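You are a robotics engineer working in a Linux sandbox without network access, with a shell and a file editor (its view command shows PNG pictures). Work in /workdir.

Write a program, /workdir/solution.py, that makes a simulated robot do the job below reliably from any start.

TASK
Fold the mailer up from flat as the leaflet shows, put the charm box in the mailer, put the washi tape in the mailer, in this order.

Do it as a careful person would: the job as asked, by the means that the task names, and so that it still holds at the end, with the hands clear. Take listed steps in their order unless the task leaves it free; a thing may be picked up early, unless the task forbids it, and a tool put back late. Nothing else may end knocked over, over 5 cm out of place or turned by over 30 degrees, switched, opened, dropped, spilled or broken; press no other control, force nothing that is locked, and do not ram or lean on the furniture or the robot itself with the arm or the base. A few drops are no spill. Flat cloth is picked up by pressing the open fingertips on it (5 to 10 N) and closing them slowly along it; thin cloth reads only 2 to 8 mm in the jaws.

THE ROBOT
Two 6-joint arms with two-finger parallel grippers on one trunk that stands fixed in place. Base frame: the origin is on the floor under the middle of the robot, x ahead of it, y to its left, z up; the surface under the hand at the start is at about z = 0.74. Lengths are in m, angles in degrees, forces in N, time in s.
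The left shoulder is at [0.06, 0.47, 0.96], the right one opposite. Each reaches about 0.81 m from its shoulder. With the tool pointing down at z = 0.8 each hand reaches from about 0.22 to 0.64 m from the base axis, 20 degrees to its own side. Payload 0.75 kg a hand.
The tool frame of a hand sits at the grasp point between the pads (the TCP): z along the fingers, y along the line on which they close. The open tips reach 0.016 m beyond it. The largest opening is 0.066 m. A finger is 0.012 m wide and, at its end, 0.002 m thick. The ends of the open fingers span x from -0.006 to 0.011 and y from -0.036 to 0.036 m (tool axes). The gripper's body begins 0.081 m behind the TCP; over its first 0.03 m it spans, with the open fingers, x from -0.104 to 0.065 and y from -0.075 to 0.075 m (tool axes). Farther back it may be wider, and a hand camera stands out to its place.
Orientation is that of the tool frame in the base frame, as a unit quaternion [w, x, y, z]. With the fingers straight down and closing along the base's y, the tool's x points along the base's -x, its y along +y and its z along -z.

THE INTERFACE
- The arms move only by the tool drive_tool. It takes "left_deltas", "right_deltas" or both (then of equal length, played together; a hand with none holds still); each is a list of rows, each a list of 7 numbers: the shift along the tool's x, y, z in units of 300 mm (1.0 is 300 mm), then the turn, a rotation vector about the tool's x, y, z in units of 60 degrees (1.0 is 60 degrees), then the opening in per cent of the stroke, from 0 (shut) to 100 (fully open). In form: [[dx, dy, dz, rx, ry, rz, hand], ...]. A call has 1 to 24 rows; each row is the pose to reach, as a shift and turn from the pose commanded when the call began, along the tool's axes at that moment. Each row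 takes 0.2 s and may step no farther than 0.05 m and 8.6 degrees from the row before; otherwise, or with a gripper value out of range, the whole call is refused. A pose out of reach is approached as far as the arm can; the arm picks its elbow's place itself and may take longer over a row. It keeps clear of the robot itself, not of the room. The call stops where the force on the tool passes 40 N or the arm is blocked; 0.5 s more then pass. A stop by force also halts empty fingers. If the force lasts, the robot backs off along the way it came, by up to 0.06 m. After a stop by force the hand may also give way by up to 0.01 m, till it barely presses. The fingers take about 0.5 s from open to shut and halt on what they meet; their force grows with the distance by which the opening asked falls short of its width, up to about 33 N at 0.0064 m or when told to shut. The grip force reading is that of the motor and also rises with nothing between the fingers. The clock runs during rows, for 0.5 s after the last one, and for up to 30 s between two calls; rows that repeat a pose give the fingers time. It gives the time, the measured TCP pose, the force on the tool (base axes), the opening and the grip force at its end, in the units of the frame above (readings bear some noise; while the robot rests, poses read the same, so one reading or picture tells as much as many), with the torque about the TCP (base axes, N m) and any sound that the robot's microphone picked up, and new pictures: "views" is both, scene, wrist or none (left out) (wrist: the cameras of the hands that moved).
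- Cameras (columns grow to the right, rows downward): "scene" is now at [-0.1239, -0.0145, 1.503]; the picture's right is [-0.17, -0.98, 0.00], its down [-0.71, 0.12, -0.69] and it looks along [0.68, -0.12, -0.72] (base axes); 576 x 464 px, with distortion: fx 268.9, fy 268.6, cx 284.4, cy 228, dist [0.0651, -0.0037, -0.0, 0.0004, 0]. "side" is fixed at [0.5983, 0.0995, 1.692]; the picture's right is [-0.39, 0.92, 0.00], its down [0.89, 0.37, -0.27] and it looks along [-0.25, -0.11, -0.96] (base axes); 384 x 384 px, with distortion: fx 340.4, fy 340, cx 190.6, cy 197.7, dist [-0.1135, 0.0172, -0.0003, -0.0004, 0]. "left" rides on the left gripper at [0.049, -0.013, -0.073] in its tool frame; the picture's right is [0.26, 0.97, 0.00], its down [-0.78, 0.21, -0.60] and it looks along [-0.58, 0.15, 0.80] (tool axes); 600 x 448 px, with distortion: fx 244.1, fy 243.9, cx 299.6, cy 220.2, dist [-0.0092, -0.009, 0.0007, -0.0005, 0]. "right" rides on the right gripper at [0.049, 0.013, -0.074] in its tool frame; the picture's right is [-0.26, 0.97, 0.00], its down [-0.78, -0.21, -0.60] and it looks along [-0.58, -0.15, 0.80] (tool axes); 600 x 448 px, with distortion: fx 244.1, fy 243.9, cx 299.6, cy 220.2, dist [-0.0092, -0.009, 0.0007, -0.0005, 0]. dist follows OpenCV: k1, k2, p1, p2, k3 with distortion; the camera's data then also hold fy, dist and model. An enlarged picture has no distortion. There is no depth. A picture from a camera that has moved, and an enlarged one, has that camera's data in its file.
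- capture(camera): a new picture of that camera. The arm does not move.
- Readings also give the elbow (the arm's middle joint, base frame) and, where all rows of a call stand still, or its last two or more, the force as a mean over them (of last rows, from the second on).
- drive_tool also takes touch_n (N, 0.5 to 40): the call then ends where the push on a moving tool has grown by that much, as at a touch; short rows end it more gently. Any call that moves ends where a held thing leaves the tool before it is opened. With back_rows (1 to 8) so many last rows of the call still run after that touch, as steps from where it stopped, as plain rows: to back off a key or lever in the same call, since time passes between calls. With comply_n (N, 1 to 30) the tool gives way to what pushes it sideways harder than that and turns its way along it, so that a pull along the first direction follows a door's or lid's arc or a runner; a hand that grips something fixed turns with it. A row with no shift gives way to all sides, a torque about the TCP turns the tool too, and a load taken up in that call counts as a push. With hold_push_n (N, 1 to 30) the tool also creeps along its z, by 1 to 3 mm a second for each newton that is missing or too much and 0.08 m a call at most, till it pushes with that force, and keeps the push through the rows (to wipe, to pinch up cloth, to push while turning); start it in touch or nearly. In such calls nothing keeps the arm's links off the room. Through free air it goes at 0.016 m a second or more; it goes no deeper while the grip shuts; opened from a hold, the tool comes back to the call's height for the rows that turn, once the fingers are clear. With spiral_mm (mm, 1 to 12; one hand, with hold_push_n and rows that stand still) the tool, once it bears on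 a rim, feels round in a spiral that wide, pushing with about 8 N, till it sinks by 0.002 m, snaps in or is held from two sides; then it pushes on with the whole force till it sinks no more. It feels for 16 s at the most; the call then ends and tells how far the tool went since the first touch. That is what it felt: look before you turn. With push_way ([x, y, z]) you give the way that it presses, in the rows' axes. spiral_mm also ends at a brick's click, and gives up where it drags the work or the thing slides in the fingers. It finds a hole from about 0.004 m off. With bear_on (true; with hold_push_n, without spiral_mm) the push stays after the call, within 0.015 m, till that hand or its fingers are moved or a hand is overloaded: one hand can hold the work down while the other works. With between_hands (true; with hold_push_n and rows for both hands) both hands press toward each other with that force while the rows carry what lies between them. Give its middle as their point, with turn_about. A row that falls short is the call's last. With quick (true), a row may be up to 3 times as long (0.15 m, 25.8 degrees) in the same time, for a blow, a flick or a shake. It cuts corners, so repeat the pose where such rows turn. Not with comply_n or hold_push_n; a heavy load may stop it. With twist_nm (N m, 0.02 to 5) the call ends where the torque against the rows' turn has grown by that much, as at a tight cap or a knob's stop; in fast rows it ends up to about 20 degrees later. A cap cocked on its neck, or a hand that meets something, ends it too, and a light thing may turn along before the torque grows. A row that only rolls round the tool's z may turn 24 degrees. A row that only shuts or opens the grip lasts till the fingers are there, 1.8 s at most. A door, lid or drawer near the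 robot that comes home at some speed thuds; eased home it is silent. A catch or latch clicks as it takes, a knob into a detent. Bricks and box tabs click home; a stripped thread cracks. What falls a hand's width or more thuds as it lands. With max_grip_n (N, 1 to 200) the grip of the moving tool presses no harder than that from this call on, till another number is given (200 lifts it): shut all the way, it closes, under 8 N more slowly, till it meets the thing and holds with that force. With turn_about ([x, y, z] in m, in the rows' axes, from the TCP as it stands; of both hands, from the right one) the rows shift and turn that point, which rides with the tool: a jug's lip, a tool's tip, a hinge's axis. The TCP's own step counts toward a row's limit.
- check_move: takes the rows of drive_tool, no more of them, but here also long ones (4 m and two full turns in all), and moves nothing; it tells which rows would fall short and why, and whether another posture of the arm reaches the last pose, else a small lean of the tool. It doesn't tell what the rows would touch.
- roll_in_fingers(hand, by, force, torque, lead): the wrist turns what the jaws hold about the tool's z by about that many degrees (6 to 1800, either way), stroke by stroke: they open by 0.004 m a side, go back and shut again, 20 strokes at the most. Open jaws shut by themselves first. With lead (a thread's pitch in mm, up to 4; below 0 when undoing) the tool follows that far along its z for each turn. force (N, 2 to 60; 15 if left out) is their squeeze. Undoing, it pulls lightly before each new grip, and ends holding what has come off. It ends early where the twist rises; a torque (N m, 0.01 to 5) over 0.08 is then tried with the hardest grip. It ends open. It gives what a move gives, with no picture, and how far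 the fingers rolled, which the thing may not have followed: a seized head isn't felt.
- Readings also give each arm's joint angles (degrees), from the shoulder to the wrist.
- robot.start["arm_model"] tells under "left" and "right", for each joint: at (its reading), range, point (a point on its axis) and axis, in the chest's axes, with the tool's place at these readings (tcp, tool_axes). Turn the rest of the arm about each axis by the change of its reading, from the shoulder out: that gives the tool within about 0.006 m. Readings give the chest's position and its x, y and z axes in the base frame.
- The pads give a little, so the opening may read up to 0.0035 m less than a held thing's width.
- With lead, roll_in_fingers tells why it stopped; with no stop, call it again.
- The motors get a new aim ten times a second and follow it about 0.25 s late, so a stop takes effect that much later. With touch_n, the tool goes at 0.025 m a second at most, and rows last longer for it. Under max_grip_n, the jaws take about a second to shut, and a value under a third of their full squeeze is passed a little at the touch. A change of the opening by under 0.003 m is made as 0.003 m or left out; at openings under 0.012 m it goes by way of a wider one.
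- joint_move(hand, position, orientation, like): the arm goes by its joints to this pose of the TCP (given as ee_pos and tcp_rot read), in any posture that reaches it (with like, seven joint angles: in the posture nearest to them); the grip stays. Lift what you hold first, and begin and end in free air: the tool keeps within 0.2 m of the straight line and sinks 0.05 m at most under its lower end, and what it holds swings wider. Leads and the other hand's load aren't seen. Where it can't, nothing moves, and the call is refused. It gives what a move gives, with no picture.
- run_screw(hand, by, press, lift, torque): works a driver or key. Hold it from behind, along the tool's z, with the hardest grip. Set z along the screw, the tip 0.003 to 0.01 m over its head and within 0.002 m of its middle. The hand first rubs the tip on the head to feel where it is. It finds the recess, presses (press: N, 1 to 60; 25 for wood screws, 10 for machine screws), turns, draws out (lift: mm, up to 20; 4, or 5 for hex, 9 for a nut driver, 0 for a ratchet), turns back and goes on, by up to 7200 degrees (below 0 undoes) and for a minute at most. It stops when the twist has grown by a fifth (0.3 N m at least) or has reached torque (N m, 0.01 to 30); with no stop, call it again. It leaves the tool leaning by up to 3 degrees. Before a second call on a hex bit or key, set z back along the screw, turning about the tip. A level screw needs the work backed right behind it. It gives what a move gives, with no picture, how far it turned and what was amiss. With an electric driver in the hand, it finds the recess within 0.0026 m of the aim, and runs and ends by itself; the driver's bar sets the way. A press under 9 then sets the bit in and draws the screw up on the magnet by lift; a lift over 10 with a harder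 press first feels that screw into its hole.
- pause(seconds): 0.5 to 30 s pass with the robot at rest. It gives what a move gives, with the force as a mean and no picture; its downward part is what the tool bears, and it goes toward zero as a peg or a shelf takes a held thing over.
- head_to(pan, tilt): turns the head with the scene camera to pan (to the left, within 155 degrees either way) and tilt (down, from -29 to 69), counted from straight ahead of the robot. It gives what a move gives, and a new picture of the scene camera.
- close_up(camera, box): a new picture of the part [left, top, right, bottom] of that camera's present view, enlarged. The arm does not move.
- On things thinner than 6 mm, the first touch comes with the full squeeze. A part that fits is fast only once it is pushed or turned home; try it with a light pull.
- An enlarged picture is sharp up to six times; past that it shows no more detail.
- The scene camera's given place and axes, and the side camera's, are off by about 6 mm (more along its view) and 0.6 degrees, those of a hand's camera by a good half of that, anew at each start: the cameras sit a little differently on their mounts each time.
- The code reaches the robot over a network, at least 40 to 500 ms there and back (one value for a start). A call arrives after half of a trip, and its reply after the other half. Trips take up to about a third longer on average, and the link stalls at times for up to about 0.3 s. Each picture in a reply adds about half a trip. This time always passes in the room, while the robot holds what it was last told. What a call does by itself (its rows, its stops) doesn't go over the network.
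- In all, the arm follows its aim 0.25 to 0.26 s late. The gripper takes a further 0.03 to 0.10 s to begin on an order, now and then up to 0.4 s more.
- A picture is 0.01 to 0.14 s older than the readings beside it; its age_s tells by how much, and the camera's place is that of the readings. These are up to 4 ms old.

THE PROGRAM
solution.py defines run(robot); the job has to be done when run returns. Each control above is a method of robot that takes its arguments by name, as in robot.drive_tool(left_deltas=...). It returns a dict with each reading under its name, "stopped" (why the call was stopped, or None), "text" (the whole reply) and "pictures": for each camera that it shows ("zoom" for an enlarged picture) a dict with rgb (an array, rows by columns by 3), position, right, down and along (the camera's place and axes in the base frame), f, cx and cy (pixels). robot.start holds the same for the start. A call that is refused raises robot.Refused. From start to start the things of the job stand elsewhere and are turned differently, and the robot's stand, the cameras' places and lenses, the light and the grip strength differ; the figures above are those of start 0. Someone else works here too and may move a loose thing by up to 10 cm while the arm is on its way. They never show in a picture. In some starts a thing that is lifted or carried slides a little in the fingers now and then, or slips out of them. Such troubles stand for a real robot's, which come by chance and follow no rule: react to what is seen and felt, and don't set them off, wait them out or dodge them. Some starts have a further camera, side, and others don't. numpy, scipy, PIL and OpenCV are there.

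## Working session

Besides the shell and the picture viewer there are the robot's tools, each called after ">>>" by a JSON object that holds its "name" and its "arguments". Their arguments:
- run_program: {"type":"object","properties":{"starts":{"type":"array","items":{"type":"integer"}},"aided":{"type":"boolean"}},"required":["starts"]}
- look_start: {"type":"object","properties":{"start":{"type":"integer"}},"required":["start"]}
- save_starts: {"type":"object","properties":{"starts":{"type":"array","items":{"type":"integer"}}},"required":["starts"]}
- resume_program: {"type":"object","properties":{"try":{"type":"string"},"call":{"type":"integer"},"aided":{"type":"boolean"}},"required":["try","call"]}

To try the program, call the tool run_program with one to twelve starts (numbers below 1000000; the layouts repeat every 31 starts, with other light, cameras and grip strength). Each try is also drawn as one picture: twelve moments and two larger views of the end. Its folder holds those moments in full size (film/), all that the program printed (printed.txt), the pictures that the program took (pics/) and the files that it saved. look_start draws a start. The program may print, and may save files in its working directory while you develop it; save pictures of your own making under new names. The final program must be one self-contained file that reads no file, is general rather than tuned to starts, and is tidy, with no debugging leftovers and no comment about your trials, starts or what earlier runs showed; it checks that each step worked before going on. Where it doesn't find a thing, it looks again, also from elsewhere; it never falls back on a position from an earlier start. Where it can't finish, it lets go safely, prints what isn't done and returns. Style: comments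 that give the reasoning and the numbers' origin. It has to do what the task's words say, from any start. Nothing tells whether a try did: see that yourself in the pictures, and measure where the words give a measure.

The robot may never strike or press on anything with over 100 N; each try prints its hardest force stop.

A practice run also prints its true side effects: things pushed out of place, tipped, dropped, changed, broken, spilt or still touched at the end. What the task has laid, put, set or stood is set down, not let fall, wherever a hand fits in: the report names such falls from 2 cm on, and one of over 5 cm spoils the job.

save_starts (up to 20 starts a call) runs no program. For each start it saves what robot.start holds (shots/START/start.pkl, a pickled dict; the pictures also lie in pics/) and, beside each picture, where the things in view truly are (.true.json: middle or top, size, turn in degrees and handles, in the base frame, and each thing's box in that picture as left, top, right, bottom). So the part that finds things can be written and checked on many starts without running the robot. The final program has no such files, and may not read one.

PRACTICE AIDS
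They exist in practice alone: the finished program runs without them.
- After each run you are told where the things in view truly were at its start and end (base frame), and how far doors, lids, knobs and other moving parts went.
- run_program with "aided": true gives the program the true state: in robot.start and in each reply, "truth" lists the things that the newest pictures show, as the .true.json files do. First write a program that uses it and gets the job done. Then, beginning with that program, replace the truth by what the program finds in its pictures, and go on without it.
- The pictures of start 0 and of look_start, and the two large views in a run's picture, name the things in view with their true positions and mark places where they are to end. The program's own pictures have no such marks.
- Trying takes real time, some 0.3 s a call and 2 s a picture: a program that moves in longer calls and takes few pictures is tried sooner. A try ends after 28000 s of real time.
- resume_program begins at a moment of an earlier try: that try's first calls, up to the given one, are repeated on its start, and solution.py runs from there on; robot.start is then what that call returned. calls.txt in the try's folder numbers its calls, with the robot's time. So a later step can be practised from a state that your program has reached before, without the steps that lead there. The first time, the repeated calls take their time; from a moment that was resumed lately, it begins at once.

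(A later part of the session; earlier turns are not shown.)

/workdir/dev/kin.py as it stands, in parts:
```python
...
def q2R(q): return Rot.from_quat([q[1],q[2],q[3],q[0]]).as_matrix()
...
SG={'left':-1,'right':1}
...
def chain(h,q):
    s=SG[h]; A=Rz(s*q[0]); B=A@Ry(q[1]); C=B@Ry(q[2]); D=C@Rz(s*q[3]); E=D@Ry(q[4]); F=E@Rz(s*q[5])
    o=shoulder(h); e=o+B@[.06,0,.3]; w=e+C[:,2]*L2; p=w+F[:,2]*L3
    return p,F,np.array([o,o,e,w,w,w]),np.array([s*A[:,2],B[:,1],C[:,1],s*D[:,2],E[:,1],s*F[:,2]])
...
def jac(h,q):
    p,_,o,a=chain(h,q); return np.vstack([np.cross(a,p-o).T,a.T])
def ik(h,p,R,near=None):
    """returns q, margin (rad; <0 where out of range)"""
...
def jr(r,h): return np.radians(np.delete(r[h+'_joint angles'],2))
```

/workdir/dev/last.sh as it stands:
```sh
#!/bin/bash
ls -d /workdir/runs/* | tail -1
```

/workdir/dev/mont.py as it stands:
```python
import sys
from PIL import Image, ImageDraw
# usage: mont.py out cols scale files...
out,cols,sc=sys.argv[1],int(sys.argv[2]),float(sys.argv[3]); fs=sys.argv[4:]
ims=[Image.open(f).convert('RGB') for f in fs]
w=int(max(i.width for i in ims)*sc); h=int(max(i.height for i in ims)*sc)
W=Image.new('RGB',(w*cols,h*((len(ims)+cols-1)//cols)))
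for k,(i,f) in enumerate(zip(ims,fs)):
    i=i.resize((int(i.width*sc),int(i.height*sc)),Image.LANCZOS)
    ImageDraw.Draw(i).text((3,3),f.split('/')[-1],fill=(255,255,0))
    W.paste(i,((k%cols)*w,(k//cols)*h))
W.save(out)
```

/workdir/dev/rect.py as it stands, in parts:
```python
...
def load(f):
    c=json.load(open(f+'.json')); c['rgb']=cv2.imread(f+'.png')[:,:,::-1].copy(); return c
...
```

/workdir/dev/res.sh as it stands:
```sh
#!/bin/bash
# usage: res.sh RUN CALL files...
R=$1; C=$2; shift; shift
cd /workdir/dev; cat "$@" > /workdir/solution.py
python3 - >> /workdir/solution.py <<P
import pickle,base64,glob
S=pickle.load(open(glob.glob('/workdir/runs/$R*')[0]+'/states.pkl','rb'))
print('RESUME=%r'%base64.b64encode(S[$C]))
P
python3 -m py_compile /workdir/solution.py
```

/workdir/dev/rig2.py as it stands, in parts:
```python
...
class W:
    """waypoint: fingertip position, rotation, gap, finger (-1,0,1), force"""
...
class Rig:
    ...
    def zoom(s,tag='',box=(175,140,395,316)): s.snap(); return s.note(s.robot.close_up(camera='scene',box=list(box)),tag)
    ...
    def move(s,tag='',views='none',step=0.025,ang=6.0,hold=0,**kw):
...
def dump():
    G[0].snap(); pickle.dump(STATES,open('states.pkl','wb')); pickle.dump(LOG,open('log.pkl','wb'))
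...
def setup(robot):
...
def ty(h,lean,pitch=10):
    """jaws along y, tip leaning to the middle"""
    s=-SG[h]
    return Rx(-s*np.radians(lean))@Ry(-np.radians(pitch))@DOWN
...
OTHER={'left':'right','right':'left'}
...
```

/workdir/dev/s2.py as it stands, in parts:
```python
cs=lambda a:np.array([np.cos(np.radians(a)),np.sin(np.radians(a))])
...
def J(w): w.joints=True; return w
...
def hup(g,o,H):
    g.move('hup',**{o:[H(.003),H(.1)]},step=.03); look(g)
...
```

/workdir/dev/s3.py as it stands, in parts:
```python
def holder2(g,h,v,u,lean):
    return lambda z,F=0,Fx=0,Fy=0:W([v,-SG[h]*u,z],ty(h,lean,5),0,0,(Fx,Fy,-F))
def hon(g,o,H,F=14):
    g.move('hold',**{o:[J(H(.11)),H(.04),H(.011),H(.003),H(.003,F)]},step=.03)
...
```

```bash
cd /workdir; head -3 runs/033_start2/calls.txt; tail -2 runs/033_start2/calls.txt; cat $(dev/last.sh)/log.txt | grep -v ' over r\| above \| down ' | cut -c1-150
```

```text
1 1.3 s head_to
2 3.9 s joint_move
3 6.7 s joint_move
92 162.8 s drive_tool
93 163.2 s close_up
#94 park l t=77.9 tip=[ 70 200  52] err=[ 70   0 -78] rot=4.1 F=[7.4, -2.5, -3.5] gap=0.0/23 q1=34 q4=50 
#95 hold r t=80.5 tip=[-27 -52   3] err=[-27   8   0] rot=3.8 F=[-0.1, 0.9, 0.4] gap=0.0/0 q1=45 q4=40 stopped in row 9 (right hand): the force on the
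#96 pre l t=82.6 tip=[120 135  25] err=[ 5 -5 11] rot=1.3 F=[0.3, 0.8, 1.9] gap=66.1/0 q1=41 q4=42 
#97 swing l t=85.7 tip=[40 92 25] err=[ 8 -3 11] rot=2.0 F=[-5.5, 3.7, 1.6] gap=44.8/0 q1=37 q4=33 
   #98  truth [0.419, -0.004, 0.742] -88.0 0 BW=63 LBE=97 RBE=-1 RFE=1
#99 back l t=89.5 tip=[ 30 154  20] err=[ 2 -1  6] rot=0.6 F=[-4.6, 1.5, 2.1] gap=66.1/0 q1=38 q4=39 
   #100  truth [0.419, -0.007, 0.741] -89.0 0 BW=63 LBE=49 RBE=-1 RFE=1
#101 fold l t=92.5 tip=[64 72 26] err=[16  0 12] rot=2.4 F=[-5.6, 5.7, 1.8] gap=27.7/0 q1=45 q4=40 
   #102  truth [0.425, -0.013, 0.741] -94.0 0 BW=61 LBE=100 RBE=-1 RFE=1
#103 pinch l t=94.6 tip=[75 70 24] err=[12  0 10] rot=1.5 F=[-4.0, 3.3, 1.7] gap=0.0/23 q1=46 q4=41 
   #104  truth [0.425, -0.018, 0.742] -96.0 0 BW=61 LBE=84 RBE=-1 RFE=1
#105 open l t=98.2 tip=[ 29 121 110] err=[ 4 -4 10] rot=1.3 F=[-0.3, -0.9, -3.4] gap=65.7/0 q1=30 q4=48 
   #106  truth [0.425, -0.019, 0.741] -97.0 0 BW=61 LBE=52 RBE=-1 RFE=1
#107 pre l t=101.4 tip=[-113  141   17] err=[2 1 3] rot=1.0 F=[-0.7, -0.3, 2.6] gap=65.7/0 q1=26 q4=24 
#108 swing l t=104.5 tip=[-28  87  22] err=[ 4 -8  8] rot=1.4 F=[-3.9, 2.6, 2.5] gap=44.8/0 q1=36 q4=31 
   #109  truth [0.425, -0.019, 0.741] -97.0 0 BW=61 LBE=52 RBE=-1 RFE=1
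#110 back l t=108.3 tip=[-27 154  17] err=[ 1 -1  3] rot=0.9 F=[-1.6, -0.4, 1.2] gap=65.7/0 q1=27 q4=26 
   #111  truth [0.425, -0.019, 0.741] -97.0 0 BW=61 LBE=52 RBE=-1 RFE=1
#112 fold l t=111.3 tip=[-46  67  22] err=[ 2 -5  8] rot=1.1 F=[-3.8, 4.2, 1.4] gap=27.7/0 q1=33 q4=26 
   #113  truth [0.425, -0.019, 0.741] -97.0 0 BW=61 LBE=52 RBE=-1 RFE=1
#114 pinch l t=113.9 tip=[-56  66  22] err=[ 7 -4  8] rot=1.7 F=[-3.6, 3.7, 2.6] gap=0.0/22 q1=33 q4=25 
   #115  truth [0.425, -0.019, 0.741] -97.0 0 BW=61 LBE=52 RBE=-1 RFE=1
#116 open l t=117.6 tip=[-20 123 108] err=[ 5 -2  8] rot=1.4 F=[-1.0, -0.3, -3.1] gap=66.1/0 q1=17 q4=35 
   #117  truth [0.425, -0.019, 0.741] -97.0 0 BW=61 LBE=52 RBE=-1 RFE=1
#118 hup r t=120.1 tip=[  9 -61 110] err=[ 9 -1 10] rot=1.2 F=[-0.1, 0.2, -2.6] gap=0.0/0 q1=39 q4=59 
   #119  truth [0.425, -0.019, 0.741] -97.0 0 BW=61 LBE=52 RBE=-1 RFE=1
mailer [ 0.4252 -0.019   0.74  ] -6.686471933610698
#120 park r t=125.2 tip=[   3 -200  138] err=[3 0 8] rot=1.6 F=[5.3, 2.6, -1.5] gap=0.0/0 q1=11 q4=41 
#122 hold l t=132.2 tip=[ 1 61  3] err=[1 1 0] rot=0.7 F=[0.7, -1.2, 11.8] gap=0.0/23 q1=51 q4=53 
#123 pre r t=134.6 tip=[ 117 -139   22] err=[2 1 8] rot=1.4 F=[-0.9, -0.6, 0.9] gap=66.1/0 q1=40 q4=36 
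#124 swing r t=137.7 tip=[ 36 -92  25] err=[ 4  3 11] rot=1.8 F=[-4.3, -4.5, 1.3] gap=45.2/0 q1=35 q4=28 
   #125  truth [0.425, -0.019, 0.741] -97.0 0 BW=63 LBE=52 RBE=113 RFE=1
#126 back r t=141.4 tip=[  31 -154   22] err=[3 1 8] rot=1.0 F=[-2.8, -1.4, 2.0] gap=66.1/0 q1=36 q4=34 
   #127  truth [0.425, -0.019, 0.741] -97.0 0 BW=63 LBE=52 RBE=58 RFE=1
#128 fold r t=144.4 tip=[ 62 -76  26] err=[15 -4 12] rot=2.5 F=[-4.8, -5.2, 2.6] gap=28.5/1 q1=43 q4=35 
   #129  truth [0.428, -0.017, 0.741] -95.0 0 BW=73 LBE=52 RBE=148
#130 pinch r t=146.5 tip=[ 73 -74  26] err=[10 -4 12] rot=1.2 F=[-4.3, -6.1, 4.1] gap=6.5/19 q1=43 q4=36 
   #131  truth [0.428, -0.016, 0.741] -95.0 0 BW=85 LBE=52 RBE=172
#132 open r t=150.3 tip=[  29 -124  110] err=[ 4  1 10] rot=1.4 F=[2.3, 1.5, -2.4] gap=65.7/0 q1=28 q4=42 
   #133  truth [0.428, -0.016, 0.741] -95.0 0 BW=65 LBE=52 RBE=93
#134 pre r t=153.4 tip=[-108 -137   17] err=[7 3 3] rot=1.9 F=[0.7, 0.4, 2.4] gap=65.7/0 q1=25 q4=19 
#135 swing r t=156.6 tip=[-30 -89  24] err=[ 2  6 10] rot=1.5 F=[-4.2, -3.4, 1.5] gap=44.8/0 q1=34 q4=26 
   #136  truth [0.428, -0.016, 0.741] -95.0 0 BW=65 LBE=52 RBE=101
#137 back r t=160.3 tip=[ -23 -153   23] err=[5 2 9] rot=1.3 F=[0.1, -0.6, 1.9] gap=65.7/0 q1=25 q4=22 
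   #138  truth [0.428, -0.017, 0.741] -95.0 0 BW=65 LBE=52 RBE=93
#139 fold r t=163.4 tip=[-47 -68  23] err=[1 4 9] rot=1.2 F=[-3.5, -4.2, 1.0] gap=27.7/0 q1=32 q4=21 
   #140  truth [0.428, -0.017, 0.741] -95.0 0 BW=65 LBE=52 RBE=93
#141 pinch r t=165.5 tip=[-58 -67  23] err=[5 3 9] rot=1.4 F=[-2.9, -4.1, 2.2] gap=0.0/23 q1=32 q4=21 
   #142  truth [0.428, -0.017, 0.741] -95.0 0 BW=65 LBE=52 RBE=93
#143 open r t=169.2 tip=[ -22 -123  110] err=[ 3  2 10] rot=1.2 F=[-0.3, -0.9, -2.9] gap=66.1/0 q1=15 q4=30 
   #144  truth [0.428, -0.017, 0.741] -95.0 0 BW=65 LBE=52 RBE=93
#145 hup l t=172.4 tip=[  4  59 110] err=[ 4 -1 10] rot=1.5 F=[0.4, 0.8, -2.4] gap=0.0/22 q1=41 q4=65 
   #146  truth [0.428, -0.017, 0.741] -95.0 0 BW=65 LBE=52 RBE=93
mailer [ 0.4284 -0.0172  0.74  ] -4.56264686992286
```

>>> {"name": "resume_program", "arguments": {"try": "033_start2", "call": 93, "aided": true}}

```text
start 2: the program ran to its end; ended at 264 s after 53 calls; force stops 0; side effects: none; picture: runs/035_start2/film.png
truly, at the start (base frame, m): mailer middle [0.482, -0.019, 0.741], turned -91.0 degrees; charm box middle [0.616, 0.357, 0.753], turned 58.0 degrees; mailer inside top [0.486, -0.019, 0.743], turned -91.0 degrees; washi tape middle [0.471, -0.331, 0.75], turned 118.0 degrees; mailer right front ear middle [0.382, -0.151, 0.741], turned to 0.0 degrees (shut 90.0, open 0.0); mailer right outer wall middle [0.479, -0.159, 0.741], turned to 0.0 degrees (shut 90.0, open 0.0); mailer right wall top middle [0.478, -0.193, 0.741], turned to 0.0 degrees (shut 90.0, open 0.0); mailer front wall middle [0.384, -0.016, 0.741], turned to 0.0 degrees (shut 90.0, open 0.0); mailer right inner wall middle [0.477, -0.228, 0.741], turned to 0.0 degrees (shut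 90.0, open 0.0); mailer right back ear middle [0.576, -0.156, 0.741], turned to 0.0 degrees (shut 90.0, open 0.0); sequin pot middle [0.58, -0.33, 0.759], turned -90.0 degrees; mailer left front ear middle [0.389, 0.119, 0.741], turned to 0.0 degrees (shut 90.0, open 0.0); mailer back wall middle [0.581, -0.021, 0.741], turned to 0.0 degrees (shut 90.0, open 0.0)
truly, at the end (base frame, m): mailer middle [0.425, 0.009, 0.741], turned -84.0 degrees; charm box middle [0.616, 0.357, 0.753], turned 58.0 degrees; mailer inside top [0.429, 0.01, 0.743], turned -84.0 degrees; washi tape middle [0.471, -0.331, 0.75], turned 118.0 degrees; mailer right front ear middle [0.395, -0.098, 0.776], turned to 93.6 degrees (shut 90.0, open 0.0); mailer left front ear middle [0.372, 0.107, 0.776], turned to 94.2 degrees (shut 90.0, open 0.0); mailer left back ear middle [0.453, 0.116, 0.774], turned to 93.2 degrees (shut 90.0, open 0.0); mailer front wall middle [0.354, 0.001, 0.773], turned to 80.4 degrees (shut 90.0, open 0.0); mailer back wall middle [0.494, 0.017, 0.773], turned to 84.6 degrees (shut 90.0, open 0.0); mailer right outer wall middle [0.441, -0.13, 0.742], turned to 0.0 degrees (shut 90.0, open 0.0); mailer right back ear middle [0.476, -0.089, 0.774], turned to 93.5 degrees (shut 90.0, open 0.0); mailer right wall top middle [0.445, -0.164, 0.742], turned to 0.2 degrees (shut 90.0, open 0.0); mailer left outer wall middle [0.409, 0.149, 0.742], turned to 0.0 degrees (shut 90.0, open 0.0); mailer right inner wall middle [0.449, -0.198, 0.742], turned to -0.0 degrees (shut 90.0, open 0.0); mailer left wall top middle [0.405, 0.183, 0.742], turned to 0.9 degrees (shut 90.0, open 0.0); mailer left inner wall middle [0.401, 0.217, 0.742], turned to -0.0 degrees (shut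 90.0, open 0.0)
truly, parts that move: mailer right front ear turns from 90 (shut) to 0 (open) degrees: 0 at the start, -24.4 to 172 on the way, 93.6 at the end; mailer right outer wall turns from 90 (shut) to 0 (open) degrees: 0 at the start, 0 to 0.3 on the way, 0 at the end; mailer right wall top turns from 90 (shut) to 0 (open) degrees: 0 at the start, 0 to 0.2 on the way, 0.2 at the end; mailer front wall turns from 90 (shut) to 0 (open) degrees: 0 at the start, 0 to 145.8 on the way, 80.4 at the end; mailer right inner wall turns from 90 (shut) to 0 (open) degrees: 0 at the start, 0 to 0 on the way, -0 at the end; mailer right back ear turns from 90 (shut) to 0 (open) degrees: 0 at the start, -25.5 to 172 on the way, 93.5 at the end; mailer left front ear turns from 90 (shut) to 0 (open) degrees: 0 at the start, -25.6 to 172 on the way, 94.2 at the end; mailer back wall turns from 90 (shut) to 0 (open) degrees: 0 at the start, 0 to 89.9 on the way, 84.6 at the end
```

```bash
cd /workdir; cat $(dev/last.sh)/log.txt | grep -v ' over r\| above \| down ' | cut -c1-150
```

```text
#94 park l t=165.5 tip=[ -1 199 131] err=[-1 -1  1] rot=0.3 F=[5.7, -2.4, -1.3] gap=0.0/22 q1=13 q4=46 
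#95 hold r t=169.5 tip=[ -4 -62   1] err=[-4 -2 -2] rot=0.7 F=[0.7, 1.1, 19.3] gap=0.0/23 q1=48 q4=47 
#96 pre l t=172.0 tip=[111 140  12] err=[-4  0 -2] rot=0.7 F=[-2.5, 1.9, 2.0] gap=65.7/0 q1=42 q4=42 
#97 swing l t=175.1 tip=[32 94 15] err=[ 0 -1  1] rot=0.3 F=[-5.9, 3.8, 1.9] gap=44.8/0 q1=38 q4=33 
   #98  truth [0.426, 0.009, 0.741] -84.0 0 BW=84 FW=81 LBE=114 LFE=-3 LWT=1 RBE=-26 RFE=-10
#99 back l t=178.8 tip=[ 23 158  12] err=[-5  3 -2] rot=0.6 F=[-2.5, 0.7, 1.8] gap=66.1/0 q1=38 q4=39 
   #100  truth [0.426, 0.009, 0.741] -84.0 0 BW=84 FW=81 LBE=59 LFE=-3 LWT=1 RBE=-26 RFE=-10
#101 fold l t=181.8 tip=[52 75 15] err=[5 2 1] rot=0.6 F=[-6.1, 5.2, 1.8] gap=28.1/1 q1=46 q4=41 
   #102  truth [0.426, 0.009, 0.741] -84.0 0 BW=80 FW=81 LBE=151 LFE=-3 LWT=1 RBE=-26 RFE=-10
#103 pinch l t=183.9 tip=[67 74 16] err=[3 4 2] rot=0.2 F=[-6.7, 7.1, 4.5] gap=6.1/30 q1=46 q4=41 
   #104  truth [0.426, 0.009, 0.741] -84.0 0 BW=90 FW=81 LBE=172 LFE=-3 LWT=1 RBE=-26 RFE=-10
#105 open l t=187.6 tip=[ 23 124  99] err=[-2 -1 -1] rot=0.1 F=[-0.3, -0.9, -3.5] gap=66.1/0 q1=31 q4=48 
   #106  truth [0.426, 0.009, 0.741] -84.0 0 BW=85 FW=81 LBE=93 LFE=-3 LWT=1 RBE=-26 RFE=-10
#107 pre l t=190.7 tip=[-118  142   15] err=[-3  2  1] rot=0.8 F=[-0.6, 0.1, 2.4] gap=66.1/0 q1=26 q4=24 
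#108 swing l t=194.0 tip=[-32  95  16] err=[-1  1  2] rot=0.6 F=[-3.5, 3.8, 2.6] gap=44.8/0 q1=36 q4=31 
   #109  truth [0.426, 0.009, 0.741] -84.0 0 BW=85 FW=78 LBE=105 LFE=116 LWT=1 RBE=-25 RFE=-10
#110 back l t=197.7 tip=[-30 157  12] err=[-2  2 -2] rot=0.3 F=[1.6, -0.3, 2.1] gap=66.1/0 q1=27 q4=26 
   #111  truth [0.426, 0.009, 0.741] -84.0 0 BW=85 FW=78 LBE=93 LFE=61 LWT=1 RBE=-25 RFE=-10
#112 fold l t=200.8 tip=[-52  73  12] err=[-4  1 -2] rot=0.7 F=[-2.3, 5.3, 2.3] gap=28.1/0 q1=34 q4=26 
   #113  truth [0.426, 0.009, 0.741] -84.0 0 BW=85 FW=78 LBE=93 LFE=160 LWT=1 RBE=-25 RFE=-10
#114 pinch l t=202.8 tip=[-63  73  12] err=[ 0  3 -2] rot=0.7 F=[-4.0, 8.4, 6.7] gap=6.8/29 q1=34 q4=26 
   #115  truth [0.425, 0.009, 0.741] -84.0 0 BW=85 FW=90 LBE=93 LFE=172 LWT=1 RBE=-25 RFE=-10
#116 open l t=206.5 tip=[-25 123 101] err=[ 0 -2  1] rot=0.2 F=[-0.6, -0.5, -3.4] gap=65.7/0 q1=17 q4=35 
   #117  truth [0.425, 0.009, 0.741] -84.0 0 BW=85 FW=80 LBE=93 LFE=94 LWT=1 RBE=-25 RFE=-10
#118 hup r t=209.6 tip=[ -3 -61 100] err=[-3 -1  0] rot=0.6 F=[-0.9, 0.1, -3.1] gap=0.0/22 q1=39 q4=58 
   #119  truth [0.425, 0.009, 0.741] -84.0 0 BW=85 FW=80 LBE=93 LFE=94 LWT=1 RBE=-25 RFE=-10
mailer [0.425  0.0094 0.74  ] 6.400554843869237
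#120 park r t=214.9 tip=[   1 -200  130] err=[1 0 0] rot=0.3 F=[6.3, 2.8, -1.5] gap=0.0/23 q1=24 q4=54 
#122 hold l t=222.4 tip=[ 0 60  3] err=[0 0 0] rot=0.3 F=[2.6, -0.2, 19.4] gap=0.0/23 q1=44 q4=45 
#123 pre r t=224.9 tip=[ 115 -142   13] err=[ 0 -2 -1] rot=0.2 F=[-1.0, -0.4, 0.7] gap=65.7/0 q1=52 q4=51 
#124 swing r t=228.0 tip=[ 32 -94  14] err=[1 1 0] rot=0.3 F=[-6.2, -5.1, 2.4] gap=44.8/0 q1=44 q4=41 
   #125  truth [0.425, 0.009, 0.741] -84.0 0 BW=84 FW=80 LBE=93 LFE=94 LWT=1 RBE=115 RFE=-9
#126 back r t=231.6 tip=[  26 -159    9] err=[-2 -4 -5] rot=0.8 F=[-6.8, -2.6, 2.5] gap=65.7/0 q1=48 q4=48 
   #127  truth [0.425, 0.009, 0.741] -84.0 0 BW=84 FW=80 LBE=93 LFE=94 LWT=1 RBE=59 RFE=-9
#128 fold r t=234.7 tip=[ 51 -74  16] err=[ 4 -2  2] rot=0.9 F=[-7.3, -6.1, 2.2] gap=27.7/1 q1=54 q4=49 
   #129  truth [0.425, 0.009, 0.741] -84.0 0 BW=80 FW=80 LBE=93 LFE=94 LWT=1 RBE=154 RFE=-9
#130 pinch r t=236.8 tip=[ 65 -73  16] err=[ 2 -3  2] rot=0.2 F=[-8.3, -7.8, 5.0] gap=6.5/29 q1=54 q4=50 
   #131  truth [0.425, 0.009, 0.741] -84.0 0 BW=88 FW=80 LBE=93 LFE=94 LWT=1 RBE=172 RFE=-9
#132 open r t=240.8 tip=[  25 -125  101] err=[0 0 1] rot=0.5 F=[3.4, 2.6, -3.6] gap=65.7/0 q1=40 q4=57 
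   #133  truth [0.425, 0.009, 0.741] -84.0 0 BW=85 FW=80 LBE=93 LFE=94 LWT=1 RBE=94 RFE=-9
#134 pre r t=244.1 tip=[-115 -140   17] err=[0 0 3] rot=0.1 F=[0.9, 0.8, 1.6] gap=65.7/0 q1=30 q4=30 
#135 swing r t=247.2 tip=[-30 -95  15] err=[1 0 1] rot=0.6 F=[-5.0, -5.0, 1.8] gap=44.5/0 q1=42 q4=39 
   #136  truth [0.425, 0.009, 0.741] -84.0 0 BW=85 FW=80 LBE=93 LFE=94 LWT=1 RBE=104 RFE=111
#137 back r t=250.9 tip=[ -31 -158   11] err=[-3 -3 -3] rot=0.7 F=[-2.1, -2.7, 1.5] gap=65.7/0 q1=32 q4=33 
   #138  truth [0.425, 0.009, 0.741] -84.0 0 BW=85 FW=80 LBE=93 LFE=94 LWT=1 RBE=94 RFE=57
#139 fold r t=254.1 tip=[-48 -72  13] err=[-1  0 -1] rot=0.3 F=[-3.8, -6.2, 1.4] gap=27.7/0 q1=37 q4=32 
   #140  truth [0.425, 0.009, 0.741] -84.0 0 BW=85 FW=78 LBE=93 LFE=94 LWT=1 RBE=94 RFE=152
#141 pinch r t=256.1 tip=[-63 -71  13] err=[ 0 -1 -1] rot=0.4 F=[-0.9, -2.4, 3.4] gap=6.5/29 q1=38 q4=32 
   #142  truth [0.425, 0.009, 0.741] -84.0 0 BW=85 FW=90 LBE=93 LFE=94 LWT=1 RBE=94 RFE=172
#143 open r t=259.8 tip=[ -25 -126  102] err=[ 0 -1  2] rot=0.2 F=[-0.6, 0.2, -3.3] gap=65.7/0 q1=23 q4=42 
   #144  truth [0.425, 0.009, 0.741] -84.0 0 BW=85 FW=80 LBE=93 LFE=94 LWT=1 RBE=94 RFE=94
#145 hup l t=262.8 tip=[-1 61 99] err=[-1  1 -1] rot=0.3 F=[-0.1, 0.5, -3.5] gap=0.0/23 q1=35 q4=59 
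   #146  truth [0.425, 0.009, 0.741] -84.0 0 BW=85 FW=80 LBE=93 LFE=94 LWT=1 RBE=94 RFE=94
mailer [0.425  0.0094 0.74  ] 6.400554843869237
```

```bash
cd /workdir; ls runs/035_start2/pics | tail -5; python3 dev/mont.py /tmp/m.png 3 0.55 runs/035_start2/pics/{098,102,104,119,129,146}_*.png
```

```text
175_zoom.png
177_zoom.json
177_zoom.png
180_zoom.json
180_zoom.pngTraceback (most recent call last):
  File "/workdir/dev/mont.py", line 5, in <module>
    ims=[Image.open(f).convert('RGB') for f in fs]
         ~~~~~~~~~~^^^
    fp = builtins.open(filename, "rb")
FileNotFoundError: [Errno 2] No such file or directory: 'runs/035_start2/pics/098_*.png'
```

View /tmp/m.png

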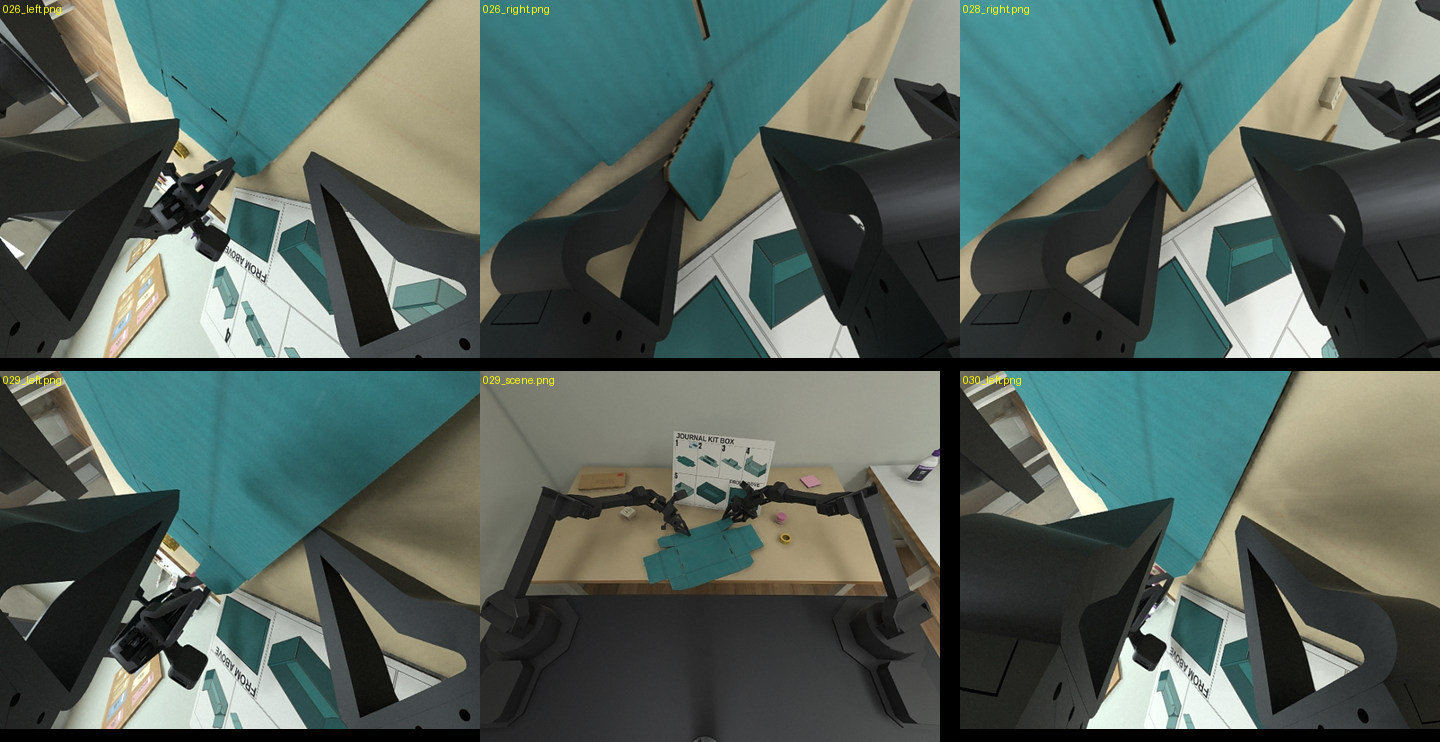

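```bash
cd /workdir; python3 dev/mont.py /tmp/m.png 2 0.8 $(ls runs/035_start2/pics/*zoom.png | tail -2)
```

```text
(no output)
```

View /tmp/m.png

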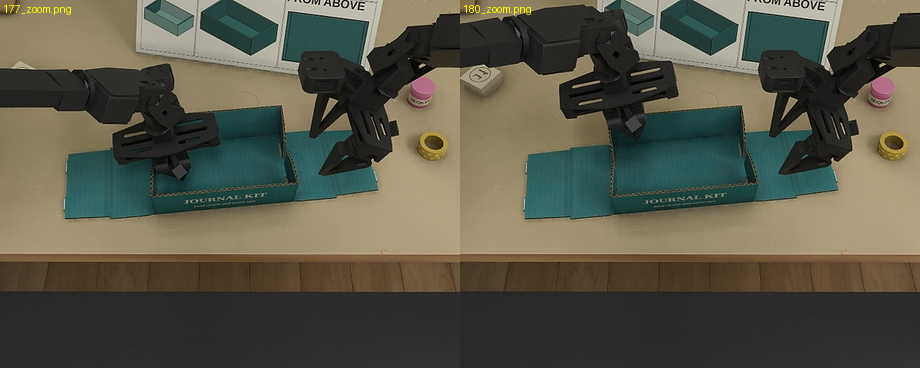

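```bash
cd /workdir/dev; cat > s4.py <<'E'
def chainpt(a,b,c,r):
    """point r along the inner wall's centre plane, and its direction angle"""
    return np.array([.1083,.0015])+.063*cs(a)+.0067*cs(a+b)+r*cs(a+b+c)
def flap(g,h,H,N=4.5,lean=25):
    o=OTHER[h]; s=-SG[h]
    def P(t,d=0,z=0,N=0,Fz=0):
        u,zz=chainpt(t,t,t*.8,.058+d)
        return W([0,s*u,zz-.0015+z],ty(h,lean,0),.034,s,(0,-s*N,-Fz))
    g.move('above',**{h:[J(P(0,.009,.1)),P(0,.009,.04),P(0,.009,.008),P(0,.009),P(0,.009,Fz=1)]},step=.02)
    g.move('push',**{h:[P(0,Fz=1),P(0,N=N,Fz=2)],o:[H(.003,14),H(.003,14,0,s*N*.5)]},step=.005); g.zoom()
    for A in ((0,.7,1.4,2,3,4,5.5,7),(9,11,13,16,19,22,25,28)):
        g.move('lift',**{h:[P(a,N=N*min(1,1.2-a/28)) for a in A],o:[H(.003,14,0,s*N*.5*min(1,1.2-a/28)) for a in A]},step=.01,hold=1)
        g.zoom()
    g.move('rel',**{h:[P(20,.006),P(14,.015),P(14,.03,.04)],o:[H(.003,14)]*3},step=.025); g.zoom()
def roll(g,h,H):
    o=OTHER[h]; s=-SG[h]
    def P(a,psi,r,lean,gap,T=0):
        d=a+psi; n=cs(d-90); u,z=chainpt(a,psi/2,psi/2,r)+.0015*n
        return W([0,s*u,z],ty(h,lean,0),gap,-s,(0,-s*T*n[0],-T*n[1]))
    T=lambda u,z,lean=40:W([0,s*u,z],ty(h,lean,0),0,-s)
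    g.move('under',**{h:[T(.262,.06),T(.262,.01),T(.215,.01)]},step=.02)
    g.move('raise',**{h:[P(a,p,.035,40,0,1.2) for a,p in ((20,20),(35,20),(50,20),(65,20),(80,20),(90,25))]},step=.02); g.zoom()
    for p,lean,gap in ((50,30,.04),(75,25,.05),(95,20,.05),(120,12,.044),(145,6,.034),(165,2,.022)):
        g.move('roll',**{h:[P(90,p,.04,lean,gap,3 if p<90 else 1 if p<100 else 0)]},step=.012,hold=1); g.zoom()
    K=lambda z,gap,cg:W([0,s*.105,z],ty(h,0,0),gap,0,cgap=cg)
    g.move('pinch',**{h:[K(.023,.01,0)]},step=.01,hold=3); g.zoom()
    g.move('open',**{h:[K(.023,.03,.03),K(.023,.04,.04),K(.1,.04,.04)]},step=.03); g.zoom()
E
cat > e26.py <<'E'
def run(robot):
    g=setup(robot)
    try:
        for h in ('left',):
            o=OTHER[h]; H=holder2(g,o,0,.05,14)
            g.move('park',**{h:[J(W([0,-SG[h]*.24,.13],ty(h,25,0)))]},step=.04)
            hon(g,o,H)
            flap(g,h,H); roll(g,h,H)
            hup(g,o,H)
    finally: dump()
E
./res.sh 035 146 kin.py rig2.py s2.py s3.py s4.py e26.py
```

```text
(no output)
```

>>> {"name": "resume_program", "arguments": {"try": "035_start2", "call": 146, "aided": true}}

```text
start 2: the program ran to its end; ended at 318 s after 33 calls; force stops 0; side effects: none; picture: runs/036_start2/film.png
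truly, at the start (base frame, m): mailer middle [0.482, -0.019, 0.741], turned -91.0 degrees; charm box middle [0.616, 0.357, 0.753], turned 58.0 degrees; mailer inside top [0.486, -0.019, 0.743], turned -91.0 degrees; washi tape middle [0.471, -0.331, 0.75], turned 118.0 degrees; mailer right front ear middle [0.382, -0.151, 0.741], turned to 0.0 degrees (shut 90.0, open 0.0); mailer right outer wall middle [0.479, -0.159, 0.741], turned to 0.0 degrees (shut 90.0, open 0.0); mailer right wall top middle [0.478, -0.193, 0.741], turned to 0.0 degrees (shut 90.0, open 0.0); mailer front wall middle [0.384, -0.016, 0.741], turned to 0.0 degrees (shut 90.0, open 0.0); mailer right inner wall middle [0.477, -0.228, 0.741], turned to 0.0 degrees (shut 90.0, open 0.0); mailer right back ear middle [0.576, -0.156, 0.741], turned to 0.0 degrees (shut 90.0, open 0.0); sequin pot middle [0.58, -0.33, 0.759], turned -90.0 degrees; mailer left front ear middle [0.389, 0.119, 0.741], turned to 0.0 degrees (shut 90.0, open 0.0); mailer back wall middle [0.581, -0.021, 0.741], turned to 0.0 degrees (shut 90.0, open 0.0)
truly, at the end (base frame, m): mailer middle [0.427, 0.016, 0.741], turned -83.0 degrees; charm box middle [0.616, 0.357, 0.753], turned 58.0 degrees; mailer inside top [0.431, 0.016, 0.743], turned -83.0 degrees; washi tape middle [0.471, -0.331, 0.75], turned 118.0 degrees; mailer left inner wall middle [0.413, 0.134, 0.811], turned to 64.0 degrees (shut 90.0, open 0.0); mailer left wall top middle [0.41, 0.162, 0.794], turned to 39.2 degrees (shut 90.0, open 0.0); mailer left front ear middle [0.373, 0.116, 0.776], turned to 88.7 degrees (shut 90.0, open 0.0); mailer left back ear middle [0.454, 0.125, 0.775], turned to 89.4 degrees (shut 90.0, open 0.0); mailer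 right front ear middle [0.398, -0.092, 0.776], turned to 92.7 degrees (shut 90.0, open 0.0); mailer right back ear middle [0.478, -0.082, 0.775], turned to 93.0 degrees (shut 90.0, open 0.0); mailer left outer wall middle [0.412, 0.143, 0.766], turned to 51.7 degrees (shut 90.0, open 0.0); mailer back wall middle [0.496, 0.024, 0.773], turned to 84.2 degrees (shut 90.0, open 0.0); mailer front wall middle [0.356, 0.008, 0.773], turned to 81.3 degrees (shut 90.0, open 0.0); mailer right outer wall middle [0.443, -0.123, 0.742], turned to 0.6 degrees (shut 90.0, open 0.0); mailer right wall top middle [0.447, -0.158, 0.742], turned to 0.1 degrees (shut 90.0, open 0.0); mailer right inner wall middle [0.451, -0.192, 0.743], turned to -0.1 degrees (shut 90.0, open 0.0)
truly, parts that move: mailer right front ear turns from 90 (shut) to 0 (open) degrees: 0 at the start, -9.5 to 172 on the way, 92.7 at the end; mailer right outer wall turns from 90 (shut) to 0 (open) degrees: 0 at the start, 0 to 0.6 on the way, 0.6 at the end; mailer right wall top turns from 90 (shut) to 0 (open) degrees: 0 at the start, 0 to 0.2 on the way, 0.1 at the end; mailer front wall turns from 90 (shut) to 0 (open) degrees: 0 at the start, 0 to 90.1 on the way, 81.3 at the end; mailer right inner wall turns from 90 (shut) to 0 (open) degrees: 0 at the start, -0.1 to 0 on the way, -0.1 at the end; mailer right back ear turns from 90 (shut) to 0 (open) degrees: 0 at the start, -25.5 to 172 on the way, 93 at the end; mailer left front ear turns from 90 (shut) to 0 (open) degrees: 0 at the start, -3.1 to 172 on the way, 88.7 at the end; mailer back wall turns from 90 (shut) to 0 (open) degrees: 0 at the start, 0 to 89.9 on the way, 84.2 at the end
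```

```bash
cd /workdir; cat $(dev/last.sh)/log.txt | grep -v ' over r\| above \| down ' | cut -c1-170
```

```text
#147 park l t=265.7 tip=[  0 241 132] err=[0 1 2] rot=0.4 F=[5.6, -2.2, -0.9] gap=0.0/23 q1=10 q4=48 
#149 hold r t=272.9 tip=[ -1 -51   2] err=[-1 -1 -1] rot=0.6 F=[-1.0, 0.2, 17.9] gap=0.0/22 q1=48 q4=43 
#151 push l t=277.3 tip=[  2 239  -1] err=[ 2  3 -1] rot=1.1 F=[-5.6, 9.9, 8.3] gap=35.3/4 q1=29 q4=32 
#151 push r t=277.3 tip=[ -1 -51   1] err=[-1 -1 -2] rot=0.4 F=[0.1, -1.8, 18.7] gap=0.0/23 q1=48 q4=44 
   #152  truth [0.425, 0.009, 0.741] -84.0 0 BW=85 FW=80 LBE=93 LFE=94 LWT=1 RBE=94 RFE=94
#153 lift l t=280.7 tip=[  0 226  31] err=[ 0 -6  3] rot=1.5 F=[-0.4, 2.4, -4.2] gap=34.2/1 q1=24 q4=35 
#153 lift r t=280.7 tip=[ -1 -51   1] err=[-1 -1 -2] rot=0.4 F=[1.0, -2.3, 20.3] gap=0.0/23 q1=48 q4=44 
   #154  truth [0.425, 0.009, 0.741] -84.0 0 BW=85 FW=80 LBE=93 LFE=94 LIW=7 LOW=13 LWT=8 RBE=94 RFE=94
#155 lift l t=285.1 tip=[  0 181  93] err=[0 2 1] rot=0.2 F=[-4.9, 2.9, 0.7] gap=34.2/0 q1=20 q4=43 
#155 lift r t=285.1 tip=[ -1 -51   2] err=[-1 -1 -1] rot=0.5 F=[-0.4, -1.2, 18.7] gap=0.0/23 q1=48 q4=44 
   #156  truth [0.425, 0.009, 0.741] -84.0 0 BW=85 FW=80 LBE=93 LFE=94 LIW=8 LOW=46 LWT=8 RBE=94 RFE=94
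#157 rel l t=288.0 tip=[  1 243 115] err=[1 0 1] rot=0.3 F=[-0.4, -0.3, -3.6] gap=33.8/0 q1=12 q4=47 
#157 rel r t=288.0 tip=[ -1 -51   2] err=[-1 -1 -1] rot=0.6 F=[1.8, 1.1, 19.5] gap=0.0/23 q1=48 q4=44 
   #158  truth [0.425, 0.009, 0.741] -84.0 0 BW=85 FW=80 LBE=93 LFE=94 LIW=1 LOW=19 RBE=94 RFE=94
#159 under l t=291.5 tip=[  3 217   9] err=[ 3  2 -1] rot=0.5 F=[-4.0, 2.8, 3.5] gap=0.0/22 q1=32 q4=39 
#160 raise l t=295.0 tip=[  2  96 102] err=[ 2  3 -2] rot=0.4 F=[-5.2, 4.9, 1.8] gap=0.0/23 q1=25 q4=38 
   #161  truth [0.425, 0.009, 0.741] -84.0 0 BW=84 FW=80 LBE=98 LFE=94 LIW=9 LOW=91 LWT=11 RBE=94 RFE=94
#162 roll l t=297.1 tip=[ 1 76 98] err=[1 0 1] rot=0.4 F=[-4.4, 4.6, 3.0] gap=40.3/0 q1=28 q4=40 
   #163  truth [0.425, 0.009, 0.741] -84.0 0 BW=84 FW=80 LBE=104 LFE=98 LIW=13 LOW=92 LWT=31 RBE=94 RFE=94
#164 roll l t=299.2 tip=[ 0 67 80] err=[ 0  1 -2] rot=0.3 F=[-4.4, 2.6, 3.3] gap=50.5/1 q1=31 q4=41 
   #165  truth [0.425, 0.009, 0.741] -84.0 0 BW=84 FW=80 LBE=93 LFE=94 LIW=12 LOW=90 LWT=58 RBE=94 RFE=94
#166 roll l t=301.4 tip=[ 0 64 69] err=[0 1 2] rot=0.3 F=[-3.2, 4.4, 2.8] gap=50.2/1 q1=33 q4=44 
   #167  truth [0.425, 0.009, 0.741] -84.0 0 BW=84 FW=81 LBE=93 LFE=97 LIW=14 LOW=91 LWT=71 RBE=94 RFE=94
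#168 roll l t=303.4 tip=[ 1 66 54] err=[ 1 -1  5] rot=0.8 F=[-3.9, 5.3, 5.9] gap=44.5/0 q1=37 q4=50 
   #169  truth [0.425, 0.009, 0.741] -84.0 0 BW=84 FW=82 LBE=102 LFE=98 LIW=39 LOW=91 LWT=69 RBE=94 RFE=94
#170 roll l t=306.0 tip=[ 2 76 39] err=[ 2 -2  5] rot=0.8 F=[0.0, -0.5, 0.8] gap=33.4/1 q1=40 q4=55 stopped in row 3 (left hand): the held thing left the tool; the comman
   #171  truth [0.425, 0.008, 0.741] -84.0 0 BW=84 FW=82 LBE=93 LFE=93 LIW=68 LOW=90 LWT=69 RBE=93 RFE=93
#172 roll l t=308.5 tip=[ 6 85 39] err=[ 6 -4 12] rot=1.6 F=[-0.4, 1.3, 0.1] gap=21.7/3 q1=41 q4=59 stopped in row 3 (left hand): the held thing left the tool; the comman
   #173  truth [0.428, 0.006, 0.742] -85.0 0 BW=84 FW=83 LBE=90 LFE=89 LIW=84 LOW=89 LWT=72 RBE=93 RFE=93
#174 pinch l t=311.0 tip=[ 6 98 38] err=[ 6 -7 15] rot=1.9 F=[-4.8, 4.6, 4.5] gap=8.0/30 q1=42 q4=61 
   #175  truth [0.43, 0.003, 0.742] -83.0 0 BW=84 FW=84 LBE=90 LFE=90 LIW=116 LOW=90 LWT=63 RBE=93 RFE=93
#176 open l t=314.4 tip=[  3 102 112] err=[ 3 -3 12] rot=1.6 F=[1.3, -1.5, -2.4] gap=40.7/0 q1=35 q4=71 
   #177  truth [0.427, 0.016, 0.741] -83.0 0 BW=84 FW=81 LBE=89 LFE=89 LIW=64 LOW=52 LWT=39 RBE=93 RFE=93
#178 hup r t=316.9 tip=[  4 -48 110] err=[ 4  2 10] rot=1.3 F=[0.0, -0.9, -3.2] gap=0.0/23 q1=38 q4=55 
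   #179  truth [0.427, 0.016, 0.741] -83.0 0 BW=84 FW=81 LBE=89 LFE=89 LIW=64 LOW=52 LWT=39 RBE=93 RFE=93
mailer [0.4268 0.016  0.74  ] 6.686471933610698
```

```bash
cd /workdir; python3 - <<'E'
import pickle
L=pickle.load(open('runs/036_start2/log.pkl','rb'))
for tag,cmd,r in L:
    if r.get('stopped'):
        print(tag); print(r['text'][:1500]); print([k for k in r]); break
E
python3 dev/mont.py /tmp/m.png 3 0.8 $(ls runs/036_start2/pics/*zoom.png | tail -9 | head -6)
```

```text
roll
t: 306.0
left_ee_pos: [0.4183, 0.1119, 0.7976]
left_tcp_rot: [-0.021, -0.082, 0.995, -0.061]
left_force: [0.0, -0.5, 0.8]
left_torque: [-0.03, -0.07, -0.04]
left_finger_gap: 0.0334
left_gripper_force: 1.1
left_joint angles: [42.4, 39.9, 0.0, 81.5, 8.0, 55.4, 47.4]
left_elbow: [0.2358, 0.3089, 1.152]
right_ee_pos: [0.4263, -0.0418, 0.7588]
right_tcp_rot: [0.05, -0.064, 0.99, 0.119]
right_force: [-2.0, -1.9, 1.2]
right_torque: [0.07, 0.02, 0.0]
right_finger_gap: 0.0
right_gripper_force: 22.9
right_joint angles: [47.4, 48.5, 0.0, 74.3, 8.5, 44.0, 34.6]
right_elbow: [0.2389, -0.276, 1.1141]
left joints allow a turn about the tool's z of: [220.0, -120.0]
chest position: [-0.0, 0.0001, 0.96]
chest axes: [[1.0, 0.0, 0.0001], [0.0, 1.0, 0.0], [-0.0001, 0.0, 1.0]]
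head pan, tilt: [0.0, 54.9]
stopped in row 3 (left hand): the held thing left the tool; the commanded pose is now the measured one
['stopped', 'text', 't', 'left_ee_pos', 'left_tcp_rot', 'left_force', 'left_torque', 'left_finger_gap', 'left_gripper_force', 'left_joint angles', 'left_elbow', 'right_ee_pos', 'right_tcp_rot', 'right_force', 'right_torque', 'right_finger_gap', 'right_gripper_force', 'right_joint angles', 'right_elbow', "left joints allow a turn about the tool's z of", 'chest position', 'chest axes', 'head pan, tilt', 'stopped in row 3 (left hand)', 'truth', 'pictures']
```

View /tmp/m.png

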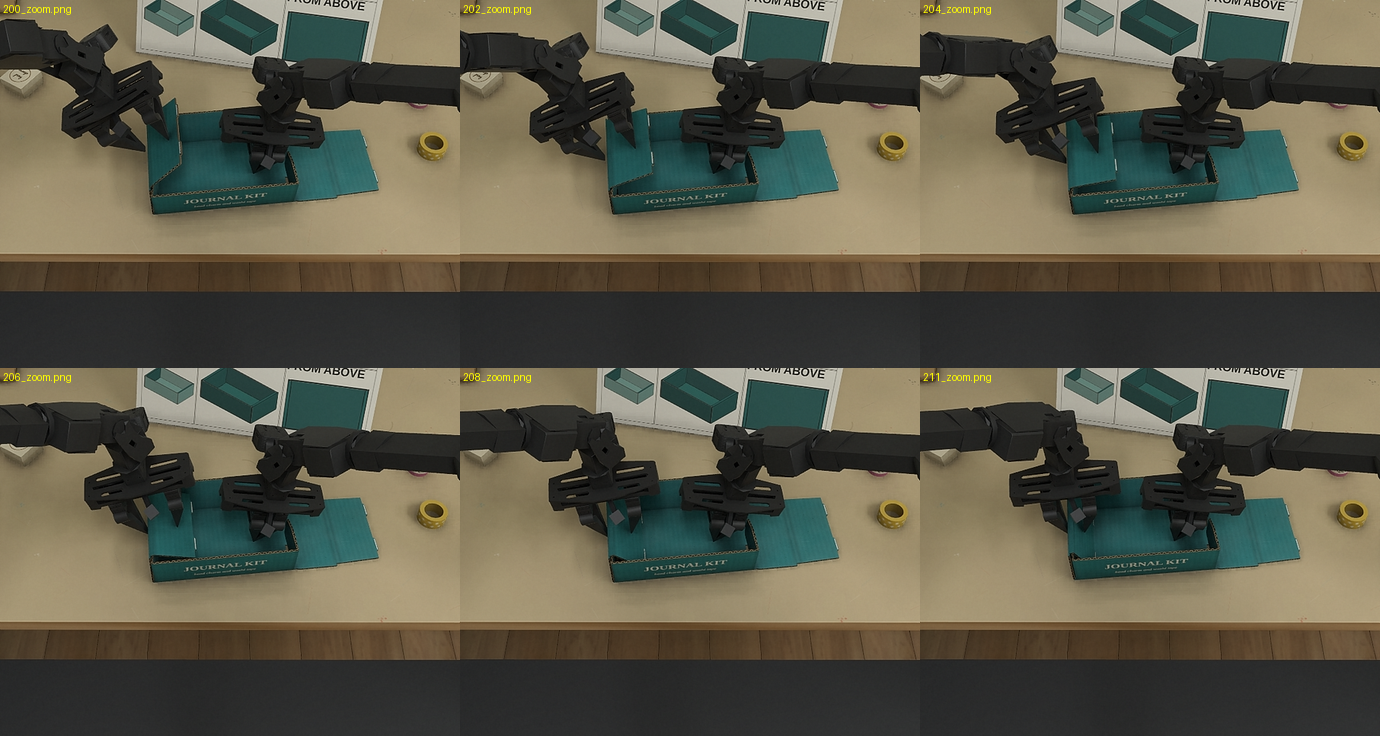

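```bash
cd /workdir/dev; cat > kj2.py <<'E'
from kin import *
import glob
def grav(h,q):
    p,F,o,a=chain(h,q); e,w=o[2],o[3]; t=np.zeros(6)
    for m,c,n in((0.8,(o[0]+e)/2,2),(0.9,(e+w)/2,3),(0.9,w+F[:,2]*.07,6)):
        t[:n]+=(np.cross(c-o[:n],[0,0,-9.81*m])*a[:n]).sum(1)
    return t
rows={'left':[],'right':[]}
for d in ('030','031','033','035','032','028','036'):
    L=pickle.load(open(glob.glob(f'/workdir/runs/{d}*')[0]+'/log.pkl','rb'))
    for tag,cmd,r in L:
        if 'left_ee_pos' not in r or tag=='start': continue
        if r.get('stopped') or 'short' in r['text']: break
        for h in SG:
            q=ik(h,np.array(r[h+'_ee_pos']),q2R(r[h+'_tcp_rot']),jr(r,h))[0]
            c=ik(h,*cmd[h],q)[0]
            if abs(q[4])<.3: continue
            tau=jac(h,q).T@np.r_[r[h+'_force'],r[h+'_torque']]
            rows[h].append((c-q,tau,grav(h,q),q))
for h in SG:
    D,T,G,Q=map(np.array,zip(*rows[h])); print(h,len(D)); res=np.zeros_like(D)
    for j in range(6):
        A=np.c_[T[:,j],G[:,j]] if j not in(0,5) else T[:,j:j+1]
        x=np.linalg.lstsq(A,D[:,j],rcond=None)[0]; res[:,j]=D[:,j]-A@x
        print(j,'K',round(-1/x[0],1),'sag deg/Nm',np.degrees(x[1:]),'res deg',np.degrees(res[:,j].std()).round(3),'of',np.degrees(D[:,j].std()).round(2))
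    e=np.array([jac(h,q)[:3]@r for q,r in zip(Q,res)]); print('pos res mm',e.std(0)*1000,np.abs(e).max(0)*1000)
E
python3 kj2.py
```

```text
left 180
0 K 83.6 sag deg/Nm [] res deg 0.358 of 1.14
1 K 223.8 sag deg/Nm [-0.1333] res deg 0.546 of 1.02
2 K 201.1 sag deg/Nm [-0.1591] res deg 0.369 of 0.85
3 K 98.6 sag deg/Nm [-0.767] res deg 0.465 of 0.52
4 K 226.7 sag deg/Nm [-0.4511] res deg 0.386 of 0.49
5 K 23.9 sag deg/Nm [] res deg 0.489 of 0.55
pos res mm [3.0425 2.3415 4.7799] [10.3938  7.2664 12.5749]
right 188
0 K 100.5 sag deg/Nm [] res deg 0.264 of 0.69
1 K 224.4 sag deg/Nm [-0.1278] res deg 0.456 of 1.28
2 K 237.5 sag deg/Nm [-0.1366] res deg 0.257 of 0.72
3 K 58.0 sag deg/Nm [-0.7738] res deg 0.337 of 0.67
4 K 134.6 sag deg/Nm [-0.1706] res deg 0.345 of 0.5
5 K 29.8 sag deg/Nm [] res deg 0.388 of 0.42
pos res mm [3.0852 1.7813 4.4358] [ 9.2774  5.5098 11.5898]
```

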